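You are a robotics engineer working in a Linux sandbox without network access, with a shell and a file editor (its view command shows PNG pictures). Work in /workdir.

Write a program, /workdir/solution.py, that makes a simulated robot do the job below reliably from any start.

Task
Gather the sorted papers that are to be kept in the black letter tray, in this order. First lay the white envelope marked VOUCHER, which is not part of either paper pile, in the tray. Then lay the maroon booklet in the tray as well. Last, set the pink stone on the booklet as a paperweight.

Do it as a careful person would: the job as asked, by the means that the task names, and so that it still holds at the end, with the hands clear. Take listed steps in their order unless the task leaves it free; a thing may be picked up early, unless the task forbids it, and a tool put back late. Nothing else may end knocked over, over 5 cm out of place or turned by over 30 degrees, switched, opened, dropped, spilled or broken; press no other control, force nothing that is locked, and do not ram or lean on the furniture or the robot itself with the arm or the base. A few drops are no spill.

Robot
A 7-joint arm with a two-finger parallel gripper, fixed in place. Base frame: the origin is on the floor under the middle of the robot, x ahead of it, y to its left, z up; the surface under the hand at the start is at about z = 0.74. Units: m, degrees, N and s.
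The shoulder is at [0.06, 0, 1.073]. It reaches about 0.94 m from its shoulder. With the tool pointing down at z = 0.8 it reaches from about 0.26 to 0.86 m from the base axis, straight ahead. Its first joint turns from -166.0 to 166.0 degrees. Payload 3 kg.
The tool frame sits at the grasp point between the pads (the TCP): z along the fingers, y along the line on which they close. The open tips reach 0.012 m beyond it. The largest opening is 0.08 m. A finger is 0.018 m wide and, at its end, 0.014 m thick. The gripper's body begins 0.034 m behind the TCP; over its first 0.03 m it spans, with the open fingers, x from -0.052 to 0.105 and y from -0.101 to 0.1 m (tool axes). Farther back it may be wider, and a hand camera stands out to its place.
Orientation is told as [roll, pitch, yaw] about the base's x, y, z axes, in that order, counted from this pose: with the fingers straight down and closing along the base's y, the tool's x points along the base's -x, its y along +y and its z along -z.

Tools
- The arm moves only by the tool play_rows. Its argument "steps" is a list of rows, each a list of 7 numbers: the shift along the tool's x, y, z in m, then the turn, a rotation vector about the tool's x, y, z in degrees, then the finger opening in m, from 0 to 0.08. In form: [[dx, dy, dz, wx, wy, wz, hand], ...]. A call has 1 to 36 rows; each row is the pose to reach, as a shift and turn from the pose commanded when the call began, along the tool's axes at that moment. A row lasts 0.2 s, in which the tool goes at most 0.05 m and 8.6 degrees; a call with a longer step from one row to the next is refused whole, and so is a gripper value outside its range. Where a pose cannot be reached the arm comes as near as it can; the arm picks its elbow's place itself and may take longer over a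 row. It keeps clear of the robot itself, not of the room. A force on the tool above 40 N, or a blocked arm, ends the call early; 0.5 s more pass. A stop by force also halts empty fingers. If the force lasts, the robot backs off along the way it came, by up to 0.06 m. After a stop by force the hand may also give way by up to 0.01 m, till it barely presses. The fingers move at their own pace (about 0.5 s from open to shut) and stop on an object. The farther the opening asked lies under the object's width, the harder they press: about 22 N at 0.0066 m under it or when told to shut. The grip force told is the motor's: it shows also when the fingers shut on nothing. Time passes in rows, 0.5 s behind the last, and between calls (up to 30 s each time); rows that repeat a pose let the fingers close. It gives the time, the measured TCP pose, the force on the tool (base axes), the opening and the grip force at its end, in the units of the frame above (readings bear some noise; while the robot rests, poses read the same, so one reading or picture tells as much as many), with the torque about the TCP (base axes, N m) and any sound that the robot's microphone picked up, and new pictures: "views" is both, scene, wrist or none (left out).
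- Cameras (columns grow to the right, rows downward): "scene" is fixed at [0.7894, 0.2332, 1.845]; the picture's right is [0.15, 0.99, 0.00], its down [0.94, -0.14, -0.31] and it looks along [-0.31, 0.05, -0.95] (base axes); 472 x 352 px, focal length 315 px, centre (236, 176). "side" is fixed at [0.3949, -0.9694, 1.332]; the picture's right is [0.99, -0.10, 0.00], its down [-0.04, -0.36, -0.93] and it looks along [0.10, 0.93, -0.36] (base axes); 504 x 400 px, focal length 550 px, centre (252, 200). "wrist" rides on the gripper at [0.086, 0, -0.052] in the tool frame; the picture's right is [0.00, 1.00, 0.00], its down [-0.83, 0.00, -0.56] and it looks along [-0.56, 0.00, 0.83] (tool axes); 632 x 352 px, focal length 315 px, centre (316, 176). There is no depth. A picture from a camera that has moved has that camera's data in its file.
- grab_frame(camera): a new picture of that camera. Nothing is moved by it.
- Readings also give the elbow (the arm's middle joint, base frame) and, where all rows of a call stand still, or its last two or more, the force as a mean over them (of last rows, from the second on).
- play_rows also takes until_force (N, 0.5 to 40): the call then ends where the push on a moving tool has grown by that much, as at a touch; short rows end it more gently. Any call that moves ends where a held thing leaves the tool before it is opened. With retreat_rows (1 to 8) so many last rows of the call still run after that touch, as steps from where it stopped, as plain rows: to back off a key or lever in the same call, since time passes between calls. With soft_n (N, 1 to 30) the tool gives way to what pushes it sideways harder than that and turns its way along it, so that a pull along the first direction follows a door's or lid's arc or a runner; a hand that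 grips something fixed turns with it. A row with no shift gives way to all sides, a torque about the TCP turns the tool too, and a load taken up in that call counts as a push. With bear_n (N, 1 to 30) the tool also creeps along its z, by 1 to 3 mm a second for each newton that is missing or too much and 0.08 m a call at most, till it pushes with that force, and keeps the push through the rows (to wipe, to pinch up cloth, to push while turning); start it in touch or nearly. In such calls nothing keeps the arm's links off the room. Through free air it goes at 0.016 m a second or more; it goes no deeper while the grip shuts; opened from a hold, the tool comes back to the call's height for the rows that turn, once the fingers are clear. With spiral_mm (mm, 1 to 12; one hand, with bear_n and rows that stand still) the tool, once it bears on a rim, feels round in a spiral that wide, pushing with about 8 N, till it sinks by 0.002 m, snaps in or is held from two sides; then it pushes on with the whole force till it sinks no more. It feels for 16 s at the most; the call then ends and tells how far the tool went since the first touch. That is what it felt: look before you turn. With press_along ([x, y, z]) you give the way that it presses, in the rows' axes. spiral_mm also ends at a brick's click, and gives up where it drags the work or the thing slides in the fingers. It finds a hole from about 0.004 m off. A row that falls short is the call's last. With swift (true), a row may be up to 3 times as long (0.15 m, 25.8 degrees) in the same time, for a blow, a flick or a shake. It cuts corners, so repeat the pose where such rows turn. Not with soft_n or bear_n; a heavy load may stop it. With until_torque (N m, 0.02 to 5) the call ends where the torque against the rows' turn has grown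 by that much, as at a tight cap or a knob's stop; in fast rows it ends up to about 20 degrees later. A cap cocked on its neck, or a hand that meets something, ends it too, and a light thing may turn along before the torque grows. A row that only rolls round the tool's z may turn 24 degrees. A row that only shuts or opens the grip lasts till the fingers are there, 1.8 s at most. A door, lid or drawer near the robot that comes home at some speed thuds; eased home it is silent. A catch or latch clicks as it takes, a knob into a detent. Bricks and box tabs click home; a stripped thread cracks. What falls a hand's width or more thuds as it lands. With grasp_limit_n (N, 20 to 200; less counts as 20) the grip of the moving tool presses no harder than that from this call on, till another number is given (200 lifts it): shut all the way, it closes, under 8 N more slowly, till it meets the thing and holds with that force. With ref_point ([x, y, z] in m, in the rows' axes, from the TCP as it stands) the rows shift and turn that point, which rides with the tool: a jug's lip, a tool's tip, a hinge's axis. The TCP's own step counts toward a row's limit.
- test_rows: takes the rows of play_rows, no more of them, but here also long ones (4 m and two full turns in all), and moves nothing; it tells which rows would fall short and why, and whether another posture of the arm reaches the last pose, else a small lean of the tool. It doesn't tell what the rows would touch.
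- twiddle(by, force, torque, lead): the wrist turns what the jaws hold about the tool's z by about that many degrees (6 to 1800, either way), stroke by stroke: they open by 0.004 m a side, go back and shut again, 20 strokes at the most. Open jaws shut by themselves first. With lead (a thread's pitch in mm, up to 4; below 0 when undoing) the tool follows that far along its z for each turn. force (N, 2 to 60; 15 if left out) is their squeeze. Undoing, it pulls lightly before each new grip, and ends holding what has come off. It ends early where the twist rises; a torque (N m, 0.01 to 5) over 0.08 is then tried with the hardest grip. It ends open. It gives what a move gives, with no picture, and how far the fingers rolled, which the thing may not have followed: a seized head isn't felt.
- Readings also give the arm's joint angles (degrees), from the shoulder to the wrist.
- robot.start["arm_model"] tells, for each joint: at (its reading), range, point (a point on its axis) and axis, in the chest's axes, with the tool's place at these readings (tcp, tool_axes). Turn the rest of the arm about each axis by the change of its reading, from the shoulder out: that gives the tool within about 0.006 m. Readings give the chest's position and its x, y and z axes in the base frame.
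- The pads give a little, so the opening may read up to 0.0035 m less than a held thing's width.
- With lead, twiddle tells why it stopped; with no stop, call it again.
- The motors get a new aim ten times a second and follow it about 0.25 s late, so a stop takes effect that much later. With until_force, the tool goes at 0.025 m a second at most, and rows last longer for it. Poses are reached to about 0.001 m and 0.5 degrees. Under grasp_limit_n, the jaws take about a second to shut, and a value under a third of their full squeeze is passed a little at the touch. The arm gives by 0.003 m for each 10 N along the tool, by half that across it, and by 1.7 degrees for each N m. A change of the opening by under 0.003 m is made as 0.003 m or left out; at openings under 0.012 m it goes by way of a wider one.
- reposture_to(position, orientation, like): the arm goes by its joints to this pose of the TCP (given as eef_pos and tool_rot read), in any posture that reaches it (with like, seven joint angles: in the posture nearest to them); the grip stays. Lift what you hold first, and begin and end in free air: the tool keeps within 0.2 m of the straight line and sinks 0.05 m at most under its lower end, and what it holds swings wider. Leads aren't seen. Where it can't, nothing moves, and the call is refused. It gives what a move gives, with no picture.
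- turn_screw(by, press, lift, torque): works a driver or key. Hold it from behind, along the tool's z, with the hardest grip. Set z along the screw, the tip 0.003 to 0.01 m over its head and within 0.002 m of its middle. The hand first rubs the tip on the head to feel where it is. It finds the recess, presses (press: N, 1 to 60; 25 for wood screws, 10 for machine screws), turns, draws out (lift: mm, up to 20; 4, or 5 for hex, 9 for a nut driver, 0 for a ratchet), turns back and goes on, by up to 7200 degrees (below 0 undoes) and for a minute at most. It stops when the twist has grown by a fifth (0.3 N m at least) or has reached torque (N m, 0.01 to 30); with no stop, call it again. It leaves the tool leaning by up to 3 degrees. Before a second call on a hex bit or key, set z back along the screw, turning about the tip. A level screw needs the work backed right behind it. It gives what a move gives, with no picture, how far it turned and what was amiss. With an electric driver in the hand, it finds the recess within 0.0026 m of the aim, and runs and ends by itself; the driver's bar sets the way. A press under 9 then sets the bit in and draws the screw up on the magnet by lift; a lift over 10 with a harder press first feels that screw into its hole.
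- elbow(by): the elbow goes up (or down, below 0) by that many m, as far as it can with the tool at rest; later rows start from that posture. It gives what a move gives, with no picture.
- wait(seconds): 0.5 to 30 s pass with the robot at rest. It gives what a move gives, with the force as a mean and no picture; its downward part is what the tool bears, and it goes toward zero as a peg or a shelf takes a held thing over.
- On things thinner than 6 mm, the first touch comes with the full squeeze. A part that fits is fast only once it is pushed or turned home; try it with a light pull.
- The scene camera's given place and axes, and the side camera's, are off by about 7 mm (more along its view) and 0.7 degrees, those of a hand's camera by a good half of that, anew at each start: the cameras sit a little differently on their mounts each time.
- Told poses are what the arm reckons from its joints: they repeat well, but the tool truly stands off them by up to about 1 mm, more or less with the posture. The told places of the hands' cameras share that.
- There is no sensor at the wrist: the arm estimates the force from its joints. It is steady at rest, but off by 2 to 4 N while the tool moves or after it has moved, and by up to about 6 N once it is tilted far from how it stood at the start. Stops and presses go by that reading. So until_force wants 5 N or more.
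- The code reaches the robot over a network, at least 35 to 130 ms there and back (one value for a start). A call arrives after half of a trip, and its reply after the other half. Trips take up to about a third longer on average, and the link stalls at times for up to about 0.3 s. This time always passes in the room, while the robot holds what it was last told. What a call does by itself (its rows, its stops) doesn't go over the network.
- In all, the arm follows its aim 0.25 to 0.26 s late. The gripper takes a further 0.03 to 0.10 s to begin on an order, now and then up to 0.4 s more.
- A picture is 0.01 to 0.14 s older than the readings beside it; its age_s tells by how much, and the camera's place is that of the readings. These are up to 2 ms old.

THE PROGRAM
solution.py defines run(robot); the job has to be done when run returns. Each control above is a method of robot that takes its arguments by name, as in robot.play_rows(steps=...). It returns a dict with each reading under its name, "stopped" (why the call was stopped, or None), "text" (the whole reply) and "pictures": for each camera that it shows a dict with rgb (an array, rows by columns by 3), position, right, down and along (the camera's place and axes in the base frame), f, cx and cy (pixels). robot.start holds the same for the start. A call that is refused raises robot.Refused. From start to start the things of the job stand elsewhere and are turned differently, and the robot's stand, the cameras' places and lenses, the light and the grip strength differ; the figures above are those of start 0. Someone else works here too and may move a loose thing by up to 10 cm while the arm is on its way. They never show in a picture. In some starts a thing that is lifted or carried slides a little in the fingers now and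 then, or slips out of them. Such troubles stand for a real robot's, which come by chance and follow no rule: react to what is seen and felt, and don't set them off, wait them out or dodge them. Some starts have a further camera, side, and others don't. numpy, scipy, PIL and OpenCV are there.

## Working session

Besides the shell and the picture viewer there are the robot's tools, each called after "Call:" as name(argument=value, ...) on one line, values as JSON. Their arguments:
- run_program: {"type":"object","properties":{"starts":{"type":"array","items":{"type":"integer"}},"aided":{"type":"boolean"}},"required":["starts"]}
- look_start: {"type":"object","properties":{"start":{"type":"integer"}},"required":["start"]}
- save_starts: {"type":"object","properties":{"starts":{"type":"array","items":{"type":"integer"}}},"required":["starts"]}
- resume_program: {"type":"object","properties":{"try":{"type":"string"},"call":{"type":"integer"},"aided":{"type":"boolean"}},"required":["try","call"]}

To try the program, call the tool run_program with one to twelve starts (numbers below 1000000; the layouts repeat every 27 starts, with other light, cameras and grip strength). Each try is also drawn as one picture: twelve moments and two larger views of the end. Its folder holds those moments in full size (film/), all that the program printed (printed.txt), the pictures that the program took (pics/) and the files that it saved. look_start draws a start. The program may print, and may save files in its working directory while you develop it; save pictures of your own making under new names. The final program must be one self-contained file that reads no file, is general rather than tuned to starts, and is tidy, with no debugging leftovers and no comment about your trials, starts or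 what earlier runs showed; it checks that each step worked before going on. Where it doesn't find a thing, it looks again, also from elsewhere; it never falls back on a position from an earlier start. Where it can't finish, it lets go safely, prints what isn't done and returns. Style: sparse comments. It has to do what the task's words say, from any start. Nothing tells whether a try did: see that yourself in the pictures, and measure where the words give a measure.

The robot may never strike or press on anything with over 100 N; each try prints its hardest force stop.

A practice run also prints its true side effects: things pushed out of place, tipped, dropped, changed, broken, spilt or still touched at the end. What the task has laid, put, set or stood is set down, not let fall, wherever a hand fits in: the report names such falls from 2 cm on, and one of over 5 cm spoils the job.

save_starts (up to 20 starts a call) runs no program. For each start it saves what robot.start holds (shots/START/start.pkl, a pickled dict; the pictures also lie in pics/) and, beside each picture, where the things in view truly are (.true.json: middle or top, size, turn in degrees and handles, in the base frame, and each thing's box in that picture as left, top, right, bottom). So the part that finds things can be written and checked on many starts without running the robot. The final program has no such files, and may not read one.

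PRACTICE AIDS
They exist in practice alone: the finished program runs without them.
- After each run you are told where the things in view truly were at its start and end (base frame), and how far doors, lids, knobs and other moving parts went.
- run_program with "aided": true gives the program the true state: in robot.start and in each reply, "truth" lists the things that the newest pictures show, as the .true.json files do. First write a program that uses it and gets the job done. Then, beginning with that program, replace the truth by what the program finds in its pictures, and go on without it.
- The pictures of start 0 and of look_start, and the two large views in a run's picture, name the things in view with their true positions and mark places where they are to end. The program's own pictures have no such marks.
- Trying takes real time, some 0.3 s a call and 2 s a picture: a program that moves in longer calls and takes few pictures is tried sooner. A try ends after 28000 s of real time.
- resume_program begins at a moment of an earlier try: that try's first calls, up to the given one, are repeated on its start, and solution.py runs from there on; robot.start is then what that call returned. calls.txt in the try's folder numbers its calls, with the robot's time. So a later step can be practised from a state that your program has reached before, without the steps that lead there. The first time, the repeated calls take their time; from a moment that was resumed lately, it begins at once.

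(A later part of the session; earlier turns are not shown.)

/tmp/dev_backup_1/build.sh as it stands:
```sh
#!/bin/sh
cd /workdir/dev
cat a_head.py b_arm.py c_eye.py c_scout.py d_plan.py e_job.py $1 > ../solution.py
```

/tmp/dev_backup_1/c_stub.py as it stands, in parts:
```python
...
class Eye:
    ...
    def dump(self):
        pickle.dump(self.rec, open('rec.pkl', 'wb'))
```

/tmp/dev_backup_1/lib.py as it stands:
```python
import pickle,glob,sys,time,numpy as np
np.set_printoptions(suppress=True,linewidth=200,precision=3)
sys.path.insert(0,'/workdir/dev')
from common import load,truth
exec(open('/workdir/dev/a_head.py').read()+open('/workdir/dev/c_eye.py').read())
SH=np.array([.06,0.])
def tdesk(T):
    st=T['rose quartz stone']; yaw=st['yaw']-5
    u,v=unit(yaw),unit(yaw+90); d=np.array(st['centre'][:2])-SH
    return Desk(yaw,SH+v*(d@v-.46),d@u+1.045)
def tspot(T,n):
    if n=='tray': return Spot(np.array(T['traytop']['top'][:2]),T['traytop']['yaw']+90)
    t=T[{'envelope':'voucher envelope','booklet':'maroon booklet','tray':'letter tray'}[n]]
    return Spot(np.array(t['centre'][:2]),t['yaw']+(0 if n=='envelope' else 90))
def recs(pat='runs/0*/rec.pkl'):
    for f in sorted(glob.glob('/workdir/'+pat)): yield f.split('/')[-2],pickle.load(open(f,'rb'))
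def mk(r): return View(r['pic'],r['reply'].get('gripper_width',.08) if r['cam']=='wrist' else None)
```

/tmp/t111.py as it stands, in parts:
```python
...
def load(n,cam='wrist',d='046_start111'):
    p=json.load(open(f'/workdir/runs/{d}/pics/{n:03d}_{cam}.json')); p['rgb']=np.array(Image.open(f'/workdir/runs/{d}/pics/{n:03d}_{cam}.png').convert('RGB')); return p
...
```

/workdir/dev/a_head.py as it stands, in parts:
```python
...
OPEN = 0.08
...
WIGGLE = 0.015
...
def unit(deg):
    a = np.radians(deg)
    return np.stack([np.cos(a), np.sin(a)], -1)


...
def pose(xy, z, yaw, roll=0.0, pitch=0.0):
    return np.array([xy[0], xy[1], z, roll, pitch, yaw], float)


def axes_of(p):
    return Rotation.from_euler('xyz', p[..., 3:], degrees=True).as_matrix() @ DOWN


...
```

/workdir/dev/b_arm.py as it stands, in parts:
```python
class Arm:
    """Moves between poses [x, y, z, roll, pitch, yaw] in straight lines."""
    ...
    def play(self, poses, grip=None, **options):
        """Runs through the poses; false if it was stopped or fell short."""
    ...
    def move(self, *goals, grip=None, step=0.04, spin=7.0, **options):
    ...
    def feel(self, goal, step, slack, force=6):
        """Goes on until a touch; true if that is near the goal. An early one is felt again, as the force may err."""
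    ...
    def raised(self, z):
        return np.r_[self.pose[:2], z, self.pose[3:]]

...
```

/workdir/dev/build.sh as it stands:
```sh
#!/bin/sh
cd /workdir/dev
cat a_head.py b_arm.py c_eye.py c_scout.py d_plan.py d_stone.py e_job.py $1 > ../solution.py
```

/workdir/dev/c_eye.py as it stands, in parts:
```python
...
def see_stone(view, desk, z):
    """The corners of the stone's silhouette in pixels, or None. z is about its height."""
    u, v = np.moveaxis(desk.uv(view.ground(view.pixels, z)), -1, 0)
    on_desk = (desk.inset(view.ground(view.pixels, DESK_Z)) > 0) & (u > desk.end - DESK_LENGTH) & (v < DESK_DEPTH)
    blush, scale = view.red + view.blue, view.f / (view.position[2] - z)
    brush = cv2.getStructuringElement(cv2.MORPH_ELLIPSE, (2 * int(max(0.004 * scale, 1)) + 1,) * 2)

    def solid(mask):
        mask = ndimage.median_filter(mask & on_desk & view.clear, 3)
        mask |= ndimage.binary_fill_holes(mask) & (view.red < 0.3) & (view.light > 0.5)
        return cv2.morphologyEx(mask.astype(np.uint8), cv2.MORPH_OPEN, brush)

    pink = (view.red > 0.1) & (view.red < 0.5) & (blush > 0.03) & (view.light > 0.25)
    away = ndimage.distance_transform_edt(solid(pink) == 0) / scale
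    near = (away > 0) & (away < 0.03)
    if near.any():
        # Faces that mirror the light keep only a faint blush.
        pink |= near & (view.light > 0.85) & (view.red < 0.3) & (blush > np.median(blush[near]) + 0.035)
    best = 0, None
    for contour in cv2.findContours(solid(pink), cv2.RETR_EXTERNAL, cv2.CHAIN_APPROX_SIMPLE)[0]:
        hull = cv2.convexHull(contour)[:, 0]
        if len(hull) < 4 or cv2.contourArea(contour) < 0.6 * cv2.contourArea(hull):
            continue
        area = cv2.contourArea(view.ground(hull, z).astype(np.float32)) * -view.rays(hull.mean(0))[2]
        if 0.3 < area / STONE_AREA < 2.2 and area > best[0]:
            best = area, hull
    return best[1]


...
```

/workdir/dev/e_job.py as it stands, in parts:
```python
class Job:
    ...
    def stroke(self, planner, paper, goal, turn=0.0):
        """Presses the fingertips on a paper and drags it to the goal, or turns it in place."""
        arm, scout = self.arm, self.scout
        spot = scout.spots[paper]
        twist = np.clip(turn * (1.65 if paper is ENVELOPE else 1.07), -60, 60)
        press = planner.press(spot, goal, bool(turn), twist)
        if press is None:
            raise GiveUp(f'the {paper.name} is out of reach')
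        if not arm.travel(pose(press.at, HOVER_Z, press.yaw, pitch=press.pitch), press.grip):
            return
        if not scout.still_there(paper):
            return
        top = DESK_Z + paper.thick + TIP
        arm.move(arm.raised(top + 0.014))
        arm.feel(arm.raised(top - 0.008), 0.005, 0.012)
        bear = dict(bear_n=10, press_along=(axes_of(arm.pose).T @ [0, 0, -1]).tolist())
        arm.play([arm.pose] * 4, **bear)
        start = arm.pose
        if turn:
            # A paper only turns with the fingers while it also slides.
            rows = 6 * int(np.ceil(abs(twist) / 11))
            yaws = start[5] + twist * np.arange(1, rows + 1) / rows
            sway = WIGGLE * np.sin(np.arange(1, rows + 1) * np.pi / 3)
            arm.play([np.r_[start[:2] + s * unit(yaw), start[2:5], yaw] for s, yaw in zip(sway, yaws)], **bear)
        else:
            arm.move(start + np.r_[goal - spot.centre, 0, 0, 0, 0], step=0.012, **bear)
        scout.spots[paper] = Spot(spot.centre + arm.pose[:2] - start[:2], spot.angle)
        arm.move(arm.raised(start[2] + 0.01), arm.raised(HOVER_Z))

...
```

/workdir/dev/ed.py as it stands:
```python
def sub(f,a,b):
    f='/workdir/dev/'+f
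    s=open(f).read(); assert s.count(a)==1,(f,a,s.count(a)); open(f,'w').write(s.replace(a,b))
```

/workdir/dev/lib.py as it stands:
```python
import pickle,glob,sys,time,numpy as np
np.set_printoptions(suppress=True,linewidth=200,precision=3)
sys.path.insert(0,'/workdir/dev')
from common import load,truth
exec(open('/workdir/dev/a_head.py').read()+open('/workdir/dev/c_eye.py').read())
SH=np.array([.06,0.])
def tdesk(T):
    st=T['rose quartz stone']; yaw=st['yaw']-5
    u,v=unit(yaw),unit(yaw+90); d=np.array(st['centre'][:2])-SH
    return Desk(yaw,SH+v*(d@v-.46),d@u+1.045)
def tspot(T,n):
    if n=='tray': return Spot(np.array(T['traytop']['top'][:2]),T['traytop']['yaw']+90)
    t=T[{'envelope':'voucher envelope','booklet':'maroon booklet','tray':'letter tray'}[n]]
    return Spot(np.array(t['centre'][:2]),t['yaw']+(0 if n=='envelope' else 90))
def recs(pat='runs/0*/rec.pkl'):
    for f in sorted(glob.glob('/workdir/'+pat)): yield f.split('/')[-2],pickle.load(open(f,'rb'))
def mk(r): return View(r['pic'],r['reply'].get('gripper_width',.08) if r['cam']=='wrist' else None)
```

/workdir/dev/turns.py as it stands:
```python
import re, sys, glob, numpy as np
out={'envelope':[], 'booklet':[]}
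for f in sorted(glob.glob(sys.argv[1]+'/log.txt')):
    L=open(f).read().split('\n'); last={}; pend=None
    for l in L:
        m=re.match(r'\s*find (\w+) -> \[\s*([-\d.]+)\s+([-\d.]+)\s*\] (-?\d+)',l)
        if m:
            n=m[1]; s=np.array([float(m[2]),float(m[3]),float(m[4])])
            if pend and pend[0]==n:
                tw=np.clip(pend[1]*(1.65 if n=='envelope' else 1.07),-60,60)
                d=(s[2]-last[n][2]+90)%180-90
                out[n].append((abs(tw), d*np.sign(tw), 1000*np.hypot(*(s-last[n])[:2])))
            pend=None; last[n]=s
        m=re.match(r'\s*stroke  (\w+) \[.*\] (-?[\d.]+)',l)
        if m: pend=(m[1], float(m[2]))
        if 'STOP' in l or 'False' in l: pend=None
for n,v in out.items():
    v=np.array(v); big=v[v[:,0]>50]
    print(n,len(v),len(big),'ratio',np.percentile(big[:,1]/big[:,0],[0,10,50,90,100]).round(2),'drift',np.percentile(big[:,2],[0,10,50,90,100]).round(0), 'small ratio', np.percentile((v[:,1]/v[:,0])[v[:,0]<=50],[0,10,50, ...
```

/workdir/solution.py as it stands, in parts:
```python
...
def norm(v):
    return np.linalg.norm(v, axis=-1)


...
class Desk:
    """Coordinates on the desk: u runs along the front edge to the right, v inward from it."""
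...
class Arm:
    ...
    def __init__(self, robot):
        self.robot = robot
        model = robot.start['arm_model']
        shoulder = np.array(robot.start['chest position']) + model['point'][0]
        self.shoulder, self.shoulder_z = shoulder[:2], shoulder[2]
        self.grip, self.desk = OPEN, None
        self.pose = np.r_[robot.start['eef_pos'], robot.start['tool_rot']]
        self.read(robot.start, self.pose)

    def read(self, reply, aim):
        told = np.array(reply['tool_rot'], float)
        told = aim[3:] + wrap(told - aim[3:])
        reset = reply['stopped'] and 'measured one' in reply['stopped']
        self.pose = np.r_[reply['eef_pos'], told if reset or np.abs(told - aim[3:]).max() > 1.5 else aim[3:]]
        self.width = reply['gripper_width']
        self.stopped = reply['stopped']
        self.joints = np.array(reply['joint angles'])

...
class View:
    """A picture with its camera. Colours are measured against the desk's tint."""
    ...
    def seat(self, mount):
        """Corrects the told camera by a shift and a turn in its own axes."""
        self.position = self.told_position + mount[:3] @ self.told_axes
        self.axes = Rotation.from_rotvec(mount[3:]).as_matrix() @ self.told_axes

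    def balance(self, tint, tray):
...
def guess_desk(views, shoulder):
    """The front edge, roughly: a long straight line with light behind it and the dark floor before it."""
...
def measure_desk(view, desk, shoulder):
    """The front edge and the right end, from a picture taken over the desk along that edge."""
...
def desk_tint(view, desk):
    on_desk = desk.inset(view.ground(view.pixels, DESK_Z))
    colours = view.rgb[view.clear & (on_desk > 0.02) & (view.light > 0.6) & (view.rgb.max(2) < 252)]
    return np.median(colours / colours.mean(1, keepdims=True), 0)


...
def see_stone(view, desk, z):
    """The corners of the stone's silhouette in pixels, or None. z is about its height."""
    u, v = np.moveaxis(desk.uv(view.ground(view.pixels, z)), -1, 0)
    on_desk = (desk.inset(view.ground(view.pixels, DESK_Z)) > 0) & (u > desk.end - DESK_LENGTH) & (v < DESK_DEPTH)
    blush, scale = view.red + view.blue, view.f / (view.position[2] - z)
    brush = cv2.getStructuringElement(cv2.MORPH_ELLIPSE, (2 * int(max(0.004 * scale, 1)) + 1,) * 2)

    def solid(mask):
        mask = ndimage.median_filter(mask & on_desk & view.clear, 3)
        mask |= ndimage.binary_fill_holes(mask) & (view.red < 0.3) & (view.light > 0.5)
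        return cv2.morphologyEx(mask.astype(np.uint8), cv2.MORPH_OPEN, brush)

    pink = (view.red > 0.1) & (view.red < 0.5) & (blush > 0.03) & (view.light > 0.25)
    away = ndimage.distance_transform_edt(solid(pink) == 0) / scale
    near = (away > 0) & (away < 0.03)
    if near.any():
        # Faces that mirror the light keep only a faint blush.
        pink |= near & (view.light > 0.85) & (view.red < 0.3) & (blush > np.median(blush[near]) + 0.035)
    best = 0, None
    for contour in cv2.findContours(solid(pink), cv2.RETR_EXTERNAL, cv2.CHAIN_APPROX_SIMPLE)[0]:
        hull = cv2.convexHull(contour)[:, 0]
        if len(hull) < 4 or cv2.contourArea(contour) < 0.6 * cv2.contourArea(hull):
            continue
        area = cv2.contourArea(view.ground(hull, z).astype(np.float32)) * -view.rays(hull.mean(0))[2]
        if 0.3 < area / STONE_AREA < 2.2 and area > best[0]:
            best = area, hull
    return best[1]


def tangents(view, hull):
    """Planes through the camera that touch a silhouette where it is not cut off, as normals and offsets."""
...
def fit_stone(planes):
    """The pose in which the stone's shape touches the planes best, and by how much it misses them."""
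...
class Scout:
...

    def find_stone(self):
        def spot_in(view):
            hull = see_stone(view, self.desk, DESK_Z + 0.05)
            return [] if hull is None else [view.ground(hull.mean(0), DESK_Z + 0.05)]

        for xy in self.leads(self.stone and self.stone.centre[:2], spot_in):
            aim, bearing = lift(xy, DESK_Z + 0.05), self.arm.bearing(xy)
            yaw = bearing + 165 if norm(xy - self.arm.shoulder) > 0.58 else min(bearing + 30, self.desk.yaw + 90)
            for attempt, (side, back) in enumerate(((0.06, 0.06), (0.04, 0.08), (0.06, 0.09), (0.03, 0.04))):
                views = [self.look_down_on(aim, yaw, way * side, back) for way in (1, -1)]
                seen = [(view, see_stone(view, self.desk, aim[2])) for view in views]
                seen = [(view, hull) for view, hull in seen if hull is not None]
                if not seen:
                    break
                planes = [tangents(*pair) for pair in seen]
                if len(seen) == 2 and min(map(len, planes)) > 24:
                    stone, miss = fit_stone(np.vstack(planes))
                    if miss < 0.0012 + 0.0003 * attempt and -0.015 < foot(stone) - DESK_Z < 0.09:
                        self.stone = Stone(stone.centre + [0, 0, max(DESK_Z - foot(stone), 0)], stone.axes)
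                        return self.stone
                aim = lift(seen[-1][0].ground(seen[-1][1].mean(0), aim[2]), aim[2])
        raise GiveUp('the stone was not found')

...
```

```bash
cd /workdir; cat dev/t_stone.py | head -50; nproc; ls -d runs/*/rec.pkl | cut -d/ -f2 | cut -d_ -f1 | uniq -c | tr '\n' ' '
```

```text
from lib import *
for n,rec in recs(sys.argv[1]):
    r=[r for r in rec if r['tag']=='survey'][0]; D=tdesk(r['T']); tint=desk_tint(mk(r),D)
    o=[]
    for k,r in enumerate(rec):
        if r['cam']=='side' or r['tag'] in ('stoneheld','over','open'): continue
        v=mk(r); v.balance(tint if r['cam']=='wrist' else desk_tint(v,D)); t=r['T'].get('rose quartz stone')
        if t is None: continue
        c=np.array(t['centre'])
        s=see_stone(v,D,c[2])
        if s: o.append(f"{r['tag'][:6]}{r['cam'][0]} {(D.axes@(s[0]-c)[:2]*1000).round()} {wrap(s[1]-t['yaw']-90,180):.0f} {s[2]*1e4:.0f}")
        elif r['tag'] in('stone','stonehover','final') or r['cam']=='scene': o.append(r['tag']+r['cam'][0]+' MISS')
    print(n,' | '.join(o))
2
      3 009       8 010       3 011      12 012      12 014       1 015       1 016       4 017       1 019       1 020       1 021       1 022       1 023      12 024       1 025       1 026       2 027       6 028       2 029      12 030      12 036       1 037       6 045       3 047       1 048      12 049      12 050      12 057 
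```

```bash
cd /workdir; cat > /tmp/mkset.py <<'E'
import sys, pickle, glob, numpy as np
sys.path.insert(0,'/workdir')
from solution import *
out=[]
for f in sorted(glob.glob('/workdir/runs/*/rec.pkl')):
    if int(f.split('/')[-2][:3])<24: continue
    try: R=pickle.load(open(f,'rb'))
    except Exception as e: print(f,e); continue
    sv=[x for x in R if x['tag']=='survey']
    if len(sv)<3: continue
    st=R[0]['reply']; sh=(np.array(st['chest position'])+st['arm_model']['point'][0])[:2]
    v=View([x for x in sv if x['cam']=='wrist'][-1]['pic'],0.08)
    g=guess_desk([View(x['pic'],0.08 if x['cam']=='wrist' else None) for x in sv[:-1]], sh)
    desk=g and measure_desk(v,g,sh)
    if not desk: print('nodesk',f); continue
    tint=desk_tint(v,desk)
    S=[r for r in R if r['tag']=='find_stone' and r['cam']=='wrist' and abs(r['reply']['tool_rot'][1]-32)<1.5]
    pairs=[(a,b) for a,b in zip(S,S[1:]) if b['n']-a['n']<=3 and norm(np.subtract(a['reply']['eef_pos'],b['reply']['eef_pos']))>0.05]
    for a,b in pairs[:8]:
        out.append((f.split('/')[-2],a['n'],(desk.yaw,desk.origin,desk.end),tint,[(r['pic'],r['reply']['gripper_width'],r['mount']) for r in (a,b)]))
pickle.dump(out,open('/tmp/set.pkl','wb')); print(len(out))
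E
time python3 /tmp/mkset.py
```

```text
217
real	0m22.536s
user	0m19.690s
sys	0m1.999s
```

```bash
cd /workdir; cat > /tmp/evalset.py <<'E'
import sys, pickle, numpy as np, itertools, time, inspect
sys.path.insert(0,'/workdir')
import solution as so
from solution import *
src=inspect.getsource(so.see_stone)
def variant(new):
    ns=dict(vars(so)); exec(src.replace("(blush > np.median(blush[near]) + 0.035)", new), ns); return ns['see_stone']
V=dict(none=variant("False"), old=see_stone,
       red15=variant("(blush > np.median(blush[near]) + 0.035) & (view.red > np.median(view.red[near]) + 0.015)"),
       red03=variant("(blush > np.median(blush[near]) + 0.035) & (view.red > np.median(view.red[near]) + 0.03)"))
D=pickle.load(open('/tmp/set.pkl','rb'))[int(sys.argv[1])::2]
res=[]
for name,n,desk,tint,pics in D:
    desk=Desk(*desk); views=[]
    for pic,w,m in pics:
        v=View(pic,w); v.seat(m); v.balance(tint,None); views.append(v)
    row=[]; cache={}
    for k,f in V.items():
        hs=[f(v,desk,0.78) for v in views]
        if any(h is None for h in hs): row.append(np.nan); continue
        key=b''.join(h.tobytes() for h in hs)
        if key not in cache:
            pl=[tangents(v,h) for v,h in zip(views,hs)]
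            cache[key]=fit_stone(np.vstack(pl))[1]*1000 if min(map(len,pl))>24 else np.nan
        row.append(cache[key])
    res.append((name,n,row))
pickle.dump(res,open(f'/tmp/res{sys.argv[1]}.pkl','wb'))
E
time (OMP_NUM_THREADS=1 python3 /tmp/evalset.py 0 & OMP_NUM_THREADS=1 python3 /tmp/evalset.py 1; wait); python3 - <<'E'
import pickle, numpy as np
np.set_printoptions(precision=2, suppress=True)
r=sorted(pickle.load(open('/tmp/res0.pkl','rb'))+pickle.load(open('/tmp/res1.pkl','rb')))
A=np.array([x[2] for x in r]); print(np.nanpercentile(A,[50,90,97],axis=0), (A<1.2).sum(0), np.isnan(A).sum(0), (np.nanmin(A[:,:2],1)<1.2).sum())
for x in r:
    a=np.array(x[2])
    if np.nanmax(np.r_[a,0])-np.nanmin(np.r_[a,9])>0.25: print(x[0],x[1],a)
E
```

```text
[[0.57 0.54 0.54 0.54]
 [0.86 0.77 0.72 0.72]
 [1.08 3.47 0.93 0.93]] [216 209 216 216] [0 0 0 0] 216
024_start69 118 [0.97 0.62 0.62 0.62]
028_start78 161 [0.82 0.46 0.46 0.46]
030_start93 198 [1.08 0.69 0.69 0.69]
036_start102 193 [0.77 0.45 0.45 0.45]
036_start99 172 [1.1  0.63 0.63 0.63]
045_start129 195 [0.83 0.55 0.55 0.55]
050_start141 146 [0.93 0.5  0.5  0.5 ]
057_start150 142 [1.01 0.49 0.49 0.49]
057_start152 182 [1.09 0.7  0.7  0.7 ]
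057_start159 151 [0.95 5.56 0.78 0.82]
057_start159 153 [0.94 6.72 0.88 0.89]
057_start159 155 [0.86 6.47 0.82 0.8 ]
057_start159 157 [0.93 6.87 0.86 0.85]
057_start159 159 [1.   6.61 0.79 0.8 ]
057_start159 161 [0.81 5.82 0.69 0.68]
057_start159 163 [0.68 6.46 0.69 0.66]
real	1m1.688s
user	1m55.512s
sys	0m3.746s
```

```bash
cd /workdir/dev; python3 - <<'E'
from ed import sub
sub('c_eye.py', """        pink |= near & (view.light > 0.85) & (view.red < 0.3) & (blush > np.median(blush[near]) + 0.035)
""", """        faint = (blush > np.median(blush[near]) + 0.035) & (view.red > np.median(view.red[near]) + 0.015)
        pink |= near & faint & (view.light > 0.85) & (view.red < 0.3)
""")
sub('e_job.py', "1.65 if paper", "2.0 if paper")
E
sed -i 's/1.65 if/2.0 if/' turns.py; ./build.sh f_trace.py; grep -E "find envelope|stroke  env|calibrate" ../runs/057_start149/log.txt | cut -c1-150
```

```text
   calibrate -> None [1.146 0.835 1.368] [0.19  0.101 0.001] pics 20 #36
 find envelope -> [0.391 0.059] 12  pics 5 #50
 stroke  envelope [0.516 0.085]
 find envelope -> [0.472 0.078] 12  pics 24 #90
 stroke  envelope [0.472 0.078] -11.544
 find envelope -> [0.474 0.08 ] 3  pics 3 #104
 stroke  envelope [0.496 0.023]
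 find envelope -> [0.493 0.04 ] 2  pics 4 #119
 stroke  envelope [0.496 0.015]
 find envelope -> [0.496 0.022] 2  pics 4 #131
 stroke  envelope [0.496 0.015]
 find envelope -> [0.497 0.018] 2  pics 3 #153
 find envelope -> [-0.052  0.156] -77  pics 1 #175
```

Call:
run_program(starts=[159,160,161,162,163,164,165,166])

```text
start 159: the program ran to its end; ended at 275 s after 155 calls; force stops 0; side effects: none; picture: runs/058_start159/film.png
truly, at the start (base frame, m): voucher envelope middle [0.697, -0.109, 0.741], turned -64.0 degrees; letter tray top [0.393, 0.328, 0.744], turned -58.0 degrees; maroon booklet middle [0.766, 0.063, 0.742], turned -131.0 degrees; rose quartz stone middle [0.383, 0.746, 0.803], turned -40.0 degrees
truly, at the end (base frame, m): voucher envelope middle [0.36, 0.306, 0.745], turned 122.0 degrees; letter tray top [0.393, 0.328, 0.744], turned -58.0 degrees; maroon booklet middle [0.353, 0.302, 0.747], turned 32.0 degrees; rose quartz stone middle [0.353, 0.302, 0.778], turned -123.0 degrees; letter tray middle [0.393, 0.328, 0.772], turned -58.0 degrees
truly, parts that move: button of the front black pen slides from 0 (shut) to 6 (open) mm: -0 at the start, -0 to -0 on the way, -0 at the end; button of the rear black pen slides from 0 (shut) to 6 (open) mm: -0 at the start, -0 to -0 on the way, -0 at the end; button of the side black pen slides from 0 (shut) to 6 (open) mm: -0 at the start, -0 to -0 on the way, -0 at the end; button of the blue pen slides from 0 (shut) to 6 (open) mm: -0 at the start, -0 to -0 on the way, -0 at the end; top pages of the notebook turns from 0 (shut) to 178 (open) degrees: -0 at the start, -0 to -0 on the way, -0 at the end; near louvred closet door turns from 0 (shut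) to 75 (open) degrees: 0 at the start, 0 to 0 on the way, 0 at the end

start 160: the program ran to its end; ended at 257 s after 156 calls; force stops 0; side effects: none; picture: runs/058_start160/film.png
truly, at the start (base frame, m): voucher envelope middle [0.801, -0.172, 0.741], turned 130.0 degrees; letter tray top [0.348, 0.303, 0.744], turned -84.0 degrees; maroon booklet middle [0.589, 0.054, 0.742], turned 42.0 degrees; rose quartz stone middle [0.348, 0.711, 0.803], turned -40.0 degrees
truly, at the end (base frame, m): voucher envelope middle [0.304, 0.3, 0.745], turned -84.0 degrees; letter tray top [0.348, 0.303, 0.744], turned -84.0 degrees; maroon booklet middle [0.297, 0.3, 0.747], turned -174.0 degrees; rose quartz stone middle [0.294, 0.301, 0.778], turned -80.0 degrees; letter tray middle [0.348, 0.303, 0.772], turned -84.0 degrees
truly, parts that move: button of the front black pen slides from 0 (shut) to 6 (open) mm: -0 at the start, -0 to -0 on the way, -0 at the end; button of the side black pen slides from 0 (shut) to 6 (open) mm: -0 at the start, -0 to -0 on the way, -0 at the end; button of the blue pen slides from 0 (shut) to 6 (open) mm: -0 at the start, -0 to -0 on the way, -0 at the end; closet side desk drawer slides from 0 (shut) to 300 (open) mm: 0 at the start, 0 to 0 on the way, 0 at the end; top pages of the notebook turns from 0 (shut) to 178 (open) degrees: -0 at the start, -0 to -0 on the way, -0 at the end; near louvred closet door turns from 0 (shut) to 75 (open) degrees: 0 at the start, 0 to 0 on the way, 0 at the end

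start 161: the program ran to its end; ended at 300 s after 199 calls; force stops 0; side effects: none; picture: runs/058_start161/film.png
truly, at the start (base frame, m): voucher envelope middle [0.854, -0.084, 0.741], turned 137.0 degrees; letter tray top [0.411, 0.253, 0.744], turned -147.0 degrees; maroon booklet middle [0.704, 0.112, 0.742], turned 116.0 degrees; rose quartz stone middle [0.383, 0.746, 0.803], turned -40.0 degrees; letter tray middle [0.411, 0.253, 0.772], turned -147.0 degrees
truly, at the end (base frame, m): voucher envelope middle [0.387, 0.295, 0.745], turned -148.0 degrees; letter tray top [0.411, 0.253, 0.744], turned -147.0 degrees; maroon booklet middle [0.381, 0.302, 0.747], turned 122.0 degrees; rose quartz stone middle [0.376, 0.303, 0.778], turned -150.0 degrees; letter tray middle [0.411, 0.253, 0.772], turned -147.0 degrees
truly, parts that move: button of the front black pen slides from 0 (shut) to 6 (open) mm: -0 at the start, -0 to -0 on the way, -0 at the end; button of the side black pen slides from 0 (shut) to 6 (open) mm: -0 at the start, -0 to -0 on the way, -0 at the end; button of the rear black pen slides from 0 (shut) to 6 (open) mm: -0 at the start, -0 to -0 on the way, -0 at the end; button of the blue pen slides from 0 (shut) to 6 (open) mm: -0 at the start, -0 to -0 on the way, -0 at the end; top pages of the notebook turns from 0 (shut) to 178 (open) degrees: -0 at the start, -0 to -0 on the way, -0 at the end; near louvred closet door turns from 0 (shut) to 75 (open) degrees: 0 at the start, 0 to 0 on the way, 0 at the end

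start 162: the program ran to its end; ended at 349 s after 229 calls; force stops 1, the hardest at 40 N; side effects: none; picture: runs/058_start162/film.png
truly, at the start (base frame, m): voucher envelope middle [0.741, -0.017, 0.741], turned -117.0 degrees; letter tray top [0.332, 0.426, 0.744], turned -42.0 degrees; maroon booklet middle [0.624, 0.16, 0.742], turned -107.0 degrees; rose quartz stone middle [0.277, 0.782, 0.803], turned -40.0 degrees; letter tray middle [0.332, 0.426, 0.773], turned -42.0 degrees
truly, at the end (base frame, m): voucher envelope middle [0.302, 0.393, 0.745], turned 138.0 degrees; letter tray top [0.332, 0.426, 0.744], turned -42.0 degrees; maroon booklet middle [0.297, 0.39, 0.747], turned 48.0 degrees; rose quartz stone middle [0.297, 0.391, 0.778], turned -110.0 degrees; letter tray middle [0.332, 0.426, 0.772], turned -42.0 degrees
truly, parts that move: button of the front black pen slides from 0 (shut) to 6 (open) mm: -0 at the start, -0 to -0 on the way, -0 at the end; button of the side black pen slides from 0 (shut) to 6 (open) mm: -0 at the start, -0 to -0 on the way, -0 at the end; button of the rear black pen slides from 0 (shut) to 6 (open) mm: -0 at the start, -0 to -0 on the way, -0 at the end; button of the blue pen slides from 0 (shut) to 6 (open) mm: -0 at the start, -0 to -0 on the way, -0 at the end; closet side desk drawer slides from 0 (shut) to 300 (open) mm: 0 at the start, 0 to 0 on the way, 0 at the end; top pages of the notebook turns from 0 (shut) to 178 (open) degrees: -0 at the start, -0 to -0 on the way, -0 at the end; near louvred closet door turns from 0 (shut) to 75 (open) degrees: 0 at the start, 0 to 0 on the way, 0 at the end

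start 163: the program ran to its end; ended at 329 s after 233 calls; force stops 0; side effects: none; picture: runs/058_start163/film.png
truly, at the start (base frame, m): voucher envelope middle [0.796, 0.036, 0.741], turned 151.0 degrees; letter tray top [0.276, 0.371, 0.744], turned -135.0 degrees; maroon booklet middle [0.61, 0.151, 0.742], turned 126.0 degrees; rose quartz stone middle [0.312, 0.817, 0.803], turned -40.0 degrees
truly, at the end (base frame, m): voucher envelope middle [0.243, 0.404, 0.745], turned -135.0 degrees; letter tray top [0.276, 0.371, 0.744], turned -135.0 degrees; maroon booklet middle [0.239, 0.41, 0.747], turned 135.0 degrees; rose quartz stone middle [0.238, 0.413, 0.778], turned -131.0 degrees; letter tray middle [0.276, 0.371, 0.772], turned -135.0 degrees
truly, parts that move: button of the front black pen slides from 0 (shut) to 6 (open) mm: -0 at the start, -0 to -0 on the way, -0 at the end; button of the side black pen slides from 0 (shut) to 6 (open) mm: -0 at the start, -0 to -0 on the way, -0 at the end; button of the blue pen slides from 0 (shut) to 6 (open) mm: -0 at the start, -0 to -0 on the way, -0 at the end; button of the rear black pen slides from 0 (shut) to 6 (open) mm: -0 at the start, -0 to -0 on the way, -0 at the end; top pages of the notebook turns from 0 (shut) to 178 (open) degrees: -0 at the start, -0 to -0 on the way, -0 at the end; near louvred closet door turns from 0 (shut) to 75 (open) degrees: 0 at the start, 0 to 0 on the way, 0 at the end

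start 164: the program ran to its end; ended at 360 s after 200 calls; force stops 2, the hardest at 40 N; side effects: none; picture: runs/058_start164/film.png
truly, at the start (base frame, m): voucher envelope middle [0.691, -0.05, 0.741], turned 13.0 degrees; letter tray top [0.35, 0.245, 0.744], turned 21.0 degrees; maroon booklet middle [0.543, 0.051, 0.742], turned -45.0 degrees; rose quartz stone middle [0.312, 0.746, 0.803], turned -40.0 degrees; letter tray middle [0.35, 0.245, 0.772], turned 21.0 degrees
truly, at the end (base frame, m): voucher envelope middle [0.334, 0.287, 0.745], turned 21.0 degrees; letter tray top [0.35, 0.245, 0.744], turned 21.0 degrees; maroon booklet middle [0.334, 0.292, 0.747], turned 111.0 degrees; rose quartz stone middle [0.333, 0.296, 0.778], turned -160.0 degrees; letter tray middle [0.35, 0.245, 0.772], turned 21.0 degrees
truly, parts that move: button of the front black pen slides from 0 (shut) to 6 (open) mm: -0 at the start, -0 to -0 on the way, -0 at the end; button of the side black pen slides from 0 (shut) to 6 (open) mm: -0 at the start, -0 to -0 on the way, -0 at the end; button of the blue pen slides from 0 (shut) to 6 (open) mm: -0 at the start, -0 to -0 on the way, -0 at the end; top pages of the notebook turns from 0 (shut) to 178 (open) degrees: -0 at the start, -0 to -0 on the way, -0 at the end; near louvred closet door turns from 0 (shut) to 75 (open) degrees: 0 at the start, 0 to 0 on the way, 0 at the end

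start 165: the program ran to its end; ended at 418 s after 250 calls; force stops 5, the hardest at 40 N; side effects: none; picture: runs/058_start165/film.png
truly, at the start (base frame, m): voucher envelope middle [0.44, -0.506, 0.741], turned -177.0 degrees; letter tray top [0.426, 0.094, 0.744], turned 79.0 degrees; maroon booklet middle [0.365, -0.195, 0.742], turned 150.0 degrees; rose quartz stone middle [0.749, 0.407, 0.803], turned -85.0 degrees
truly, at the end (base frame, m): voucher envelope middle [0.383, 0.107, 0.745], turned 78.0 degrees; letter tray top [0.426, 0.094, 0.744], turned 79.0 degrees; maroon booklet middle [0.377, 0.111, 0.747], turned -11.0 degrees; rose quartz stone middle [0.375, 0.114, 0.778], turned 165.0 degrees; letter tray middle [0.426, 0.094, 0.772], turned 79.0 degrees
truly, parts that move: button of the front black pen slides from 0 (shut) to 6 (open) mm: -0 at the start, -0 to -0 on the way, -0 at the end; button of the side black pen slides from 0 (shut) to 6 (open) mm: -0 at the start, -0 to -0 on the way, -0 at the end; button of the rear black pen slides from 0 (shut) to 6 (open) mm: -0 at the start, -0 to -0 on the way, -0 at the end; button of the blue pen slides from 0 (shut) to 6 (open) mm: -0 at the start, -0 to -0 on the way, -0 at the end; top pages of the notebook turns from 0 (shut) to 178 (open) degrees: -0 at the start, -0 to -0 on the way, -0 at the end; near louvred closet door turns from 0 (shut) to 75 (open) degrees: 0 at the start, 0 to 0 on the way, 0 at the end

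start 166: the program ran to its end; ended at 549 s after 326 calls; force stops 2, the hardest at 40 N; side effects: none; picture: runs/058_start166/film.png
truly, at the start (base frame, m): voucher envelope middle [0.367, -0.534, 0.741], turned 81.0 degrees; letter tray top [0.445, 0.044, 0.744], turned 99.0 degrees; maroon booklet middle [0.31, -0.305, 0.742], turned -153.0 degrees; rose quartz stone middle [0.698, 0.307, 0.803], turned -85.0 degrees; letter tray middle [0.445, 0.044, 0.773], turned 99.0 degrees
truly, at the end (base frame, m): voucher envelope middle [0.402, 0.04, 0.745], turned -80.0 degrees; letter tray top [0.44, 0.043, 0.744], turned 100.0 degrees; maroon booklet middle [0.396, 0.041, 0.747], turned 10.0 degrees; rose quartz stone middle [0.399, 0.039, 0.778], turned 16.0 degrees; letter tray middle [0.44, 0.043, 0.772], turned 100.0 degrees; note sheet middle [0.676, 0.136, 0.74], its own corners [[0.629, 0.213, 0.74], [0.587, 0.122, 0.74], [0.723, 0.059, 0.74], [0.765, 0.15, 0.74]], 100% lying open
truly, parts that move: button of the front black pen slides from 0 (shut) to 6 (open) mm: -0 at the start, -0 to -0 on the way, -0 at the end; button of the side black pen slides from 0 (shut) to 6 (open) mm: -0 at the start, -0 to -0 on the way, -0 at the end; button of the blue pen slides from 0 (shut) to 6 (open) mm: -0 at the start, -0 to -0 on the way, -0 at the end; top pages of the notebook turns from 0 (shut) to 178 (open) degrees: -0 at the start, -0 to -0 on the way, -0 at the end; near louvred closet door turns from 0 (shut) to 75 (open) degrees: 0 at the start, 0 to 0 on the way, 0 at the end
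```

```bash
cd /workdir; python3 dev/turns.py 'runs/058_*'; grep -B1 STOP runs/058_*/log.txt | cut -c6-135; echo; grep -A70 -m1 find_stone runs/058_start166/log.txt | cut -c1-190; grep -E "pics [0-9][0-9]" runs/058_*/log.txt | cut -c1-160
```

```text
envelope 10 6 ratio [0.5  0.5  0.52 0.52 0.52] drift [ 6.  8. 14. 17. 20.] small ratio [0.38 0.4  0.45 0.47 0.47]
booklet 8 3 ratio [0.88 0.89 0.92 0.97 0.98] drift [1. 1. 3. 3. 4.] small ratio [0.85 0.87 0.9  0.94 0.94]
058_start162/log.txt- stroke  envelope [0.506 0.131] 72.296
058_start162/log.txt:   STOP #48 stopped in row 26: the force on the tool passed its limit at 40 N (the readings are from after th

058_start164/log.txt- stroke  booklet [0.377 0.087] 31.367
058_start164/log.txt:   STOP #123 stopped in row 5: the force on the tool passed its limit at 40 N (the readings are from after th

058_start164/log.txt- stroke  booklet [0.498 0.025]
058_start164/log.txt:   STOP #132 stopped in row 5: the force on the tool passed its limit at 40 N (the readings are from after th

058_start165/log.txt- stroke  envelope [0.496 0.023]
058_start165/log.txt:   STOP #72 stopped in row 2: the force on the tool passed its limit at 40 N (the readings are from after the

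058_start165/log.txt- stroke  booklet [0.193 0.075] 29.359
058_start165/log.txt:   STOP #137 stopped in row 2: the force on the tool passed its limit at 40 N (the readings are from after th

058_start165/log.txt- stroke  booklet [0.194 0.076] 29.341
058_start165/log.txt:   STOP #147 stopped in row 2: the force on the tool passed its limit at 40 N (the readings are from after th

058_start165/log.txt- stroke  booklet [0.194 0.077] 29.206
058_start165/log.txt:   STOP #154 stopped in row 5: the force on the tool passed its limit at 40 N (the readings are from after th
058_start165/log.txt:   STOP #156 stopped in row 13: the force on the tool passed its limit at 40 N (the readings are from after t

058_start166/log.txt- stroke  booklet [0.303 0.07 ] -27.565
058_start166/log.txt:   STOP #95 stopped in row 2: the force on the tool passed its limit at 40 N (the readings are from after the

058_start166/log.txt- stroke  booklet [0.497 0.025]
058_start166/log.txt:   STOP #112 stopped in row 5: the force on the tool passed its limit at 40 N (the readings are from after th

058_start166/log.txt-   feel True [-0. -1. -0.] calls 1 [0.6, 1.3, 0.1] False
058_start166/log.txt:     STOP #167 stopped in row 6: the held thing left the tool; the commanded pose is now the measured one

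058_start166/log.txt-   feel True [2. 0. 3.] calls 1 [-2.4, 2.3, 2.2] True
058_start166/log.txt:     STOP #187 stopped in row 5: the held thing left the tool; the commanded pose is now the measured one

058_start166/log.txt-   feel True [-0.  0. -1.] calls 1 [-1.7, 0.6, 0.3] False
058_start166/log.txt:     STOP #274 stopped in row 6: the held thing left the tool; the commanded pose is now the measured one

058_start166/log.txt-   feel True [-0. -0.  0.] calls 1 [-1.4, 0.3, 0.2] False
058_start166/log.txt:     STOP #293 stopped in row 6: the held thing left the tool; the commanded pose is now the measured one

 find_stone -> [-0.31  0.46] foot 0.775 tilt 0  pics 3 #154
 find booklet -> [-0.044  0.158] 9  pics 1 #160
   plan [0.704 0.306 0.801 0.    5.    8.465] [0.4   0.042 0.775 0.    5.    8.465]
   feel True [-0. -1. -0.] calls 1 [0.6, 1.3, 0.1] False
     STOP #167 stopped in row 6: the held thing left the tool; the commanded pose is now the measured one
   carry_stone [0.4   0.042 0.775 0.    5.    8.465] -> False w 0.0143 q [ 17.  27.   6. 113.  -2.  44.  15.] #167
 move_stone [-0.31  0.46] foot 0.775 tilt 0 -> False w 0.0797 q [ 16.  21.   6. 111.  -1.  53.  14.] #169
 find_tray -> [-0.048  0.2  ] -80  pics 1 #171
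 find_stone -> [-0.189  0.391] foot 0.740 tilt 138  pics 2 #176
 find booklet -> [-0.043  0.155] 10  pics 1 #179
   plan [  0.635   0.186   0.773  -5.     10.    -26.031] [  0.446  -0.344   0.772  -5.      5.    -26.031]
   feel True [2. 0. 3.] calls 1 [-2.4, 2.3, 2.2] True
     STOP #187 stopped in row 5: the held thing left the tool; the commanded pose is now the measured one
   carry_stone [  0.446  -0.344   0.772  -5.      5.    -26.031] -> False w 0.0003 q [ 20.  34.  -3. 106.   6.  52.  38.] #187
 move_stone [-0.189  0.391] foot 0.740 tilt 138 -> False w 0.0801 q [ 20.  29.  -4. 102.   6.  60.  39.] #189
 find_tray -> [-0.048  0.201] -80  pics 1 #191
 find_stone -> [-0.188  0.395] foot 0.740 tilt 151  pics 2 #196
 find booklet -> [-0.043  0.156] 10  pics 1 #199
   plan [  0.64    0.184   0.774   5.     25.    -20.216] [  0.449  -0.343   0.774 -20.     30.    -20.216]
   feel True [1. 0. 1.] calls 1 [-0.5, 0.2, 2.6] True
     feel True [ 0. -0. 14.] calls 1 [1.6, 2.8, -2.2] True
   carry_stone [  0.449  -0.343   0.774 -20.     30.    -20.216] -> True w 0.0632 q [ -3.  41. -32. 115.  -7.  54. -12.] #209
 move_stone [-0.188  0.395] foot 0.740 tilt 151 -> True w 0.0801 q [ -1.  37. -32. 109.  -7.  63. -12.] #211
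 find_tray -> [-0.049  0.201] -79  pics 1 #215
 find_stone -> [0.345 0.191] foot 0.740 tilt 131  pics 2 #219
 find booklet -> [-0.044  0.155] 10  pics 1 #221
   plan [ 0.435 -0.346  0.774 15.    40.    14.923] [  0.448  -0.34    0.789 -25.    -20.    -55.077]
   feel True [-0.  0.  0.] calls 1 [-1.4, 2.6, 3.2] False
     feel True [-0. -0. 15.] calls 1 [-1.9, 0.7, 0.6] True
   carry_stone [  0.448  -0.34    0.789 -25.    -20.    -55.077] -> True w 0.0649 q [ 17.  40. -50. 137. -12.  11.  48.] #231
 move_stone [0.345 0.191] foot 0.740 tilt 131 -> True w 0.0799 q [ 31.  31. -60. 141. -15.  20.  50.] #233
 find_tray -> [-0.049  0.201] -79  pics 1 #238
 find_stone -> [0.345 0.203] foot 0.741 tilt 60  pics 2 #243
 find booklet -> [-0.043  0.156] 10  pics 1 #245
   plan [   0.445   -0.354    0.792  -25.      40.    -104.182] [   0.449   -0.342    0.775  -20.     -20.    -104.182]
   feel True [-1.  0.  0.] calls 1 [-0.7, 0.8, 2.6] False
     feel True [-0. -0. 11.] calls 1 [-0.8, 1.5, -1.1] True
   carry_stone [   0.449   -0.342    0.775  -20.     -20.    -104.182] -> True w 0.0615 q [ -6.  36. -29. 123. -12.  39.  86.] #254
 move_stone [0.345 0.203] foot 0.741 tilt 60 -> True w 0.0796 q [ -2.  29. -30. 121. -13.  49.  86.] #256
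 find_tray -> [-0.049  0.201] -80  pics 1 #261
 find_stone -> [0.343 0.205] foot 0.740 tilt 0  pics 2 #265
 find booklet -> [-0.044  0.155] 10  pics 1 #267
   plan [ 0.445 -0.345  0.766  0.     5.    61.144] [ 0.398  0.042  0.776  0.     5.    11.144]
   feel True [-0.  0. -1.] calls 1 [-1.7, 0.6, 0.3] False
     STOP #274 stopped in row 6: the held thing left the tool; the commanded pose is now the measured one
   carry_stone [ 0.398  0.042  0.776  0.     5.    11.144] -> False w 0.0 q [ -18.   19.  -22.  135.    5.   26. -104.] #274
 move_stone [0.343 0.205] foot 0.740 tilt 0 -> False w 0.0796 q [ -15.    9.  -25.  135.   -2.   36. -100.] #276
 find_tray -> [-0.049  0.2  ] -79  pics 1 #279
 find_stone -> [0.339 0.207] foot 0.740 tilt 0  pics 2 #283
 find booklet -> [-0.044  0.156] 10  pics 1 #285
   plan [   0.448   -0.342    0.766    0.      10.    -112.404] [  0.399   0.042   0.776   0.     10.    -72.404]
   feel True [-0. -0.  0.] calls 1 [-1.4, 0.3, 0.2] False
     STOP #293 stopped in row 6: the held thing left the tool; the commanded pose is now the measured one
   carry_stone [  0.399   0.042   0.776   0.     10.    -72.404] -> False w 0.0 q [-21.  21. -21. 130.  29.  37.  47.] #293
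 move_stone [0.339 0.207] foot 0.740 tilt 0 -> False w 0.0801 q [-20.  13. -25. 129.  21.  45.  52.] #295
 find_tray -> [-0.049  0.201] -80  pics 1 #298
 find_stone -> [0.347 0.217] foot 0.740 tilt 0  pics 2 #302
 find booklet -> [-0.044  0.155] 10  pics 1 #304
   plan [   0.457   -0.349    0.766    0.      10.    -115.318] [  0.398   0.042   0.776   0.     10.    -75.318]
   feel True [ 0.  0. -0.] calls 1 [-0.3, 0.4, 1.9] False
     feel True [1. 1. 9.] calls 1 [-2.9, 1.3, -3.2] True
   carry_stone [  0.398   0.042   0.776   0.     10.    -75.318] -> True w 0.0649 q [  7.  14.   5. 160.  48.  12.  39.] #314
 move_stone [0.347 0.217] foot 0.740 tilt 0 -> True w 0.0801 q [  8.  -3.  -3. 164.  26.  22.  56.] #316
 find_tray -> [-0.048  0.201] -80  pics 1 #319
 find_stone -> [-0.044  0.157] foot 0.751 tilt 0  pics 2 #323
 find booklet -> [-0.043  0.155] 10  pics 1 #325
runs/058_start161/log.txt:   calibrate -> None [-1.408 -3.217  5.362] [0.45  0.242 0.129] pics 13 #24
runs/058_start162/log.txt:   calibrate -> None [-0.041  3.06  -2.133] [ 0.204 -0.243  0.155] pics 10 #22
runs/058_start163/log.txt:   calibrate -> None [ 1.476 -1.549 -0.772] [ 0.209 -0.179  0.238] pics 15 #27
```

```bash
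cd /workdir; grep -H "held thing left" runs/0[2-5]*/log.txt | sed 's/runs.//; s/.log.txt: *STOP//; s/: the held.*//; s/stopped in //' | awk '{printf "%s %s r%s; ", $1,$2,$4}'; echo; cat > dev/x_sway.py <<'E'


def run(robot):
    arm = Arm.__new__(Arm)
    arm.robot, arm.grip, arm.desk = robot, OPEN, None
    arm.pose = np.r_[robot.start['eef_pos'], robot.start['tool_rot']]
    print(robot.start['contact_force'], arm.pose)
    period, twist = 6, 33
    for way in (1, -1, 1, -1):
        start = arm.pose
        rows = period * int(np.ceil(abs(twist) / 11))
        yaws = start[5] + way * twist * np.arange(1, rows + 1) / rows
        sway = WIGGLE * np.sin(np.arange(1, rows + 1) * 2 * np.pi / period)
        ok = arm.play([np.r_[start[:2] + s * unit(yaw), start[2:5], yaw] for s, yaw in zip(sway, yaws)])
        print(ok, arm.stopped, arm.pose.round(4), robot.wait(seconds=0.5)['contact_force'])
        if not ok: break
E
cd dev; ./build.sh x_sway.py
```

```text
020_start61 #0 r15; 021_start48 #0 r19; 023_start48 #95 r5; 024_start71 #191 r5; 024_start75 #226 r4; 028_start77 #169 r5; 029_start79 #237 r5; 029_start79 #253 r6; 030_start88 #172 r5; 030_start93 #168 r4; 030_start93 #191 r6; 045_start122 #156 r5; 045_start129 #185 r5; 048_start112 #115 r5; 048_start112 #132 r4; 057_start159 #143 r7; 058_start166 #167 r6; 058_start166 #187 r5; 058_start166 #274 r6; 058_start166 #293 r6; 
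```

Call:
resume_program(try="058_start165", call=136)

```text
start 165: the program ran to its end; ended at 233 s after 2 calls; force stops 2, the hardest at 40 N; side effects: none; picture: runs/059_start165/film.png
truly, at the start (base frame, m): voucher envelope middle [0.44, -0.506, 0.741], turned -177.0 degrees; letter tray top [0.426, 0.094, 0.744], turned 79.0 degrees; maroon booklet middle [0.365, -0.195, 0.742], turned 150.0 degrees; rose quartz stone middle [0.749, 0.407, 0.803], turned -85.0 degrees
truly, at the end (base frame, m): voucher envelope middle [0.382, 0.107, 0.745], turned 78.0 degrees; letter tray top [0.426, 0.094, 0.744], turned 79.0 degrees; maroon booklet middle [0.366, -0.195, 0.742], turned 151.0 degrees; rose quartz stone middle [0.749, 0.407, 0.803], turned -85.0 degrees; letter tray middle [0.426, 0.094, 0.772], turned 79.0 degrees
truly, parts that move: button of the front black pen slides from 0 (shut) to 6 (open) mm: -0 at the start, -0 to -0 on the way, -0 at the end; button of the side black pen slides from 0 (shut) to 6 (open) mm: -0 at the start, -0 to -0 on the way, -0 at the end; button of the rear black pen slides from 0 (shut) to 6 (open) mm: -0 at the start, -0 to -0 on the way, -0 at the end; button of the blue pen slides from 0 (shut) to 6 (open) mm: -0 at the start, -0 to -0 on the way, -0 at the end
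[2.0, 0.9, 10.9] [  0.3654  -0.1935   0.7558   0.       0.     -29.5   ]
False stopped in row 2: the force on the tool passed its limit at 40 N (the readings are from after the stop); the commanded pose is now the measured one [  0.3671  -0.1942   0.7562   0.1      0.1    -29.2   ] [4.2, -0.9, -1.1]
```

Call:
resume_program(try="058_start164", call=122)

```text
start 164: the program ran to its end; ended at 230 s after 8 calls; force stops 0; side effects: none; picture: runs/060_start164/film.png
truly, at the start (base frame, m): voucher envelope middle [0.691, -0.05, 0.741], turned 13.0 degrees; letter tray top [0.35, 0.245, 0.744], turned 21.0 degrees; maroon booklet middle [0.543, 0.051, 0.742], turned -45.0 degrees; rose quartz stone middle [0.312, 0.746, 0.803], turned -40.0 degrees; letter tray middle [0.35, 0.245, 0.772], turned 21.0 degrees
truly, at the end (base frame, m): voucher envelope middle [0.334, 0.287, 0.745], turned 21.0 degrees; letter tray top [0.35, 0.245, 0.744], turned 21.0 degrees; maroon booklet middle [0.566, -0.03, 0.742], turned 14.0 degrees; rose quartz stone middle [0.312, 0.746, 0.803], turned -40.0 degrees; letter tray middle [0.35, 0.245, 0.772], turned 21.0 degrees; green highlighter cap middle [0.923, 0.153, 0.847], turned -118.0 degrees; black pen middle [0.936, 0.152, 0.803], turned -145.0 degrees; black pen middle [0.95, 0.149, 0.8], turned -164.0 degrees; speckled pen cup middle [0.951, 0.161, 0.79], turned -45.0 degrees; teal marker cap middle [0.937, 0.19, 0.857], turned -119.0 degrees
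[0.6, -0.8, -1.8] [ 0.5636 -0.0294  0.7699  0.      0.1    13.2   ]
True None [ 5.643e-01 -3.030e-02  7.705e-01  0.000e+00  1.000e-01  4.620e+01] [-1.2, -2.4, -2.9]
True None [ 0.5633 -0.03    0.7698  0.      0.1    13.2   ] [-1.4, 0.4, -1.2]
True None [ 5.638e-01 -3.030e-02  7.704e-01  0.000e+00  1.000e-01  4.620e+01] [0.3, -1.6, -2.5]
True None [ 0.5636 -0.0302  0.7702  0.      0.1    13.2   ] [-2.1, -0.7, -3.3]
```

```bash
cd /workdir; cat > dev/x_sway.py <<'E'


def run(robot):
    arm = Arm.__new__(Arm)
    arm.robot, arm.grip, arm.desk = robot, OPEN, None
    arm.pose = np.r_[robot.start['eef_pos'], robot.start['tool_rot']]
    home = arm.pose.copy(); home[3:5] = 0
    def trial(force, period, direction, pitch, amp=WIGGLE):
        arm.move(arm.raised(home[2] + 0.015))
        arm.move(np.r_[home[:2], home[2] + 0.015, 0, pitch, home[5]])
        arm.feel(arm.raised(home[2] - 0.008), 0.005, 0.012)
        bear = dict(bear_n=force, press_along=(axes_of(arm.pose).T @ [0, 0, -1]).tolist())
        arm.play([arm.pose] * 4, **bear)
        start = arm.pose
        rows = period * 3
        sway = amp * np.sin(np.arange(1, rows + 1) * 2 * np.pi / period)
        ok = arm.play([np.r_[start[:2] + s * unit(start[5] + direction), start[2:]] for s in sway], **bear)
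        return 'ok' if ok else (arm.stopped or 'short')[11:17]
    for v in [(10, 6, 0, 0), (14, 6, 0, 0), (6, 6, 0, 0), (10, 6, 180, 0), (10, 6, 90, 0), (10, 6, 45, 0), (10, 12, 0, 0),
              (10, 6, 0, 3), (10, 6, 0, -3), (10, 6, 0, 8), (10, 6, 0, -8), (10, 6, 0, 0)]:
        print(v, [trial(*v) for _ in range(4)])
E
cd dev; ./build.sh x_sway.py
```

```text
(no output)
```

Call:
resume_program(try="058_start165", call=136)

```text
start 165: the program ran to its end; ended at 590 s after 240 calls; force stops 39, the hardest at 40 N; side effects: none; picture: runs/061_start165/film.png
truly, at the start (base frame, m): voucher envelope middle [0.44, -0.506, 0.741], turned -177.0 degrees; letter tray top [0.426, 0.094, 0.744], turned 79.0 degrees; maroon booklet middle [0.365, -0.195, 0.742], turned 150.0 degrees; rose quartz stone middle [0.749, 0.407, 0.803], turned -85.0 degrees
truly, at the end (base frame, m): voucher envelope middle [0.382, 0.107, 0.745], turned 78.0 degrees; letter tray top [0.426, 0.094, 0.744], turned 79.0 degrees; maroon booklet middle [0.299, -0.174, 0.742], turned 150.0 degrees; rose quartz stone middle [0.749, 0.407, 0.803], turned -85.0 degrees; letter tray middle [0.426, 0.094, 0.772], turned 79.0 degrees
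(10, 6, 0, 0) ['row 13', 'row 2:', 'row 2:', 'row 10']
(14, 6, 0, 0) ['ok', 'row 3:', 'ok', 'ok']
(6, 6, 0, 0) ['row 3:', 'row 2:', 'row 7:', 'row 18']
(10, 6, 180, 0) ['row 10', 'row 16', 'ok', 'row 16']
(10, 6, 90, 0) ['ok', 'ok', 'ok', 'ok']
(10, 6, 45, 0) ['ok', 'ok', 'ok', 'ok']
(10, 12, 0, 0) ['row 3:', 'row 2:', 'row 2:', 'ok']
(10, 6, 0, 3) ['row 7:', 'row 2:', 'row 2:', 'row 7:']
(10, 6, 0, -3) ['ok', 'ok', 'ok', 'ok']
(10, 6, 0, 8) ['ok', 'row 2:', 'ok', 'ok']
(10, 6, 0, -8) ['row 2:', 'row 2:', 'row 2:', 'row 2:']
(10, 6, 0, 0) ['row 2:', 'row 8:', 'row 2:', 'row 2:']
```

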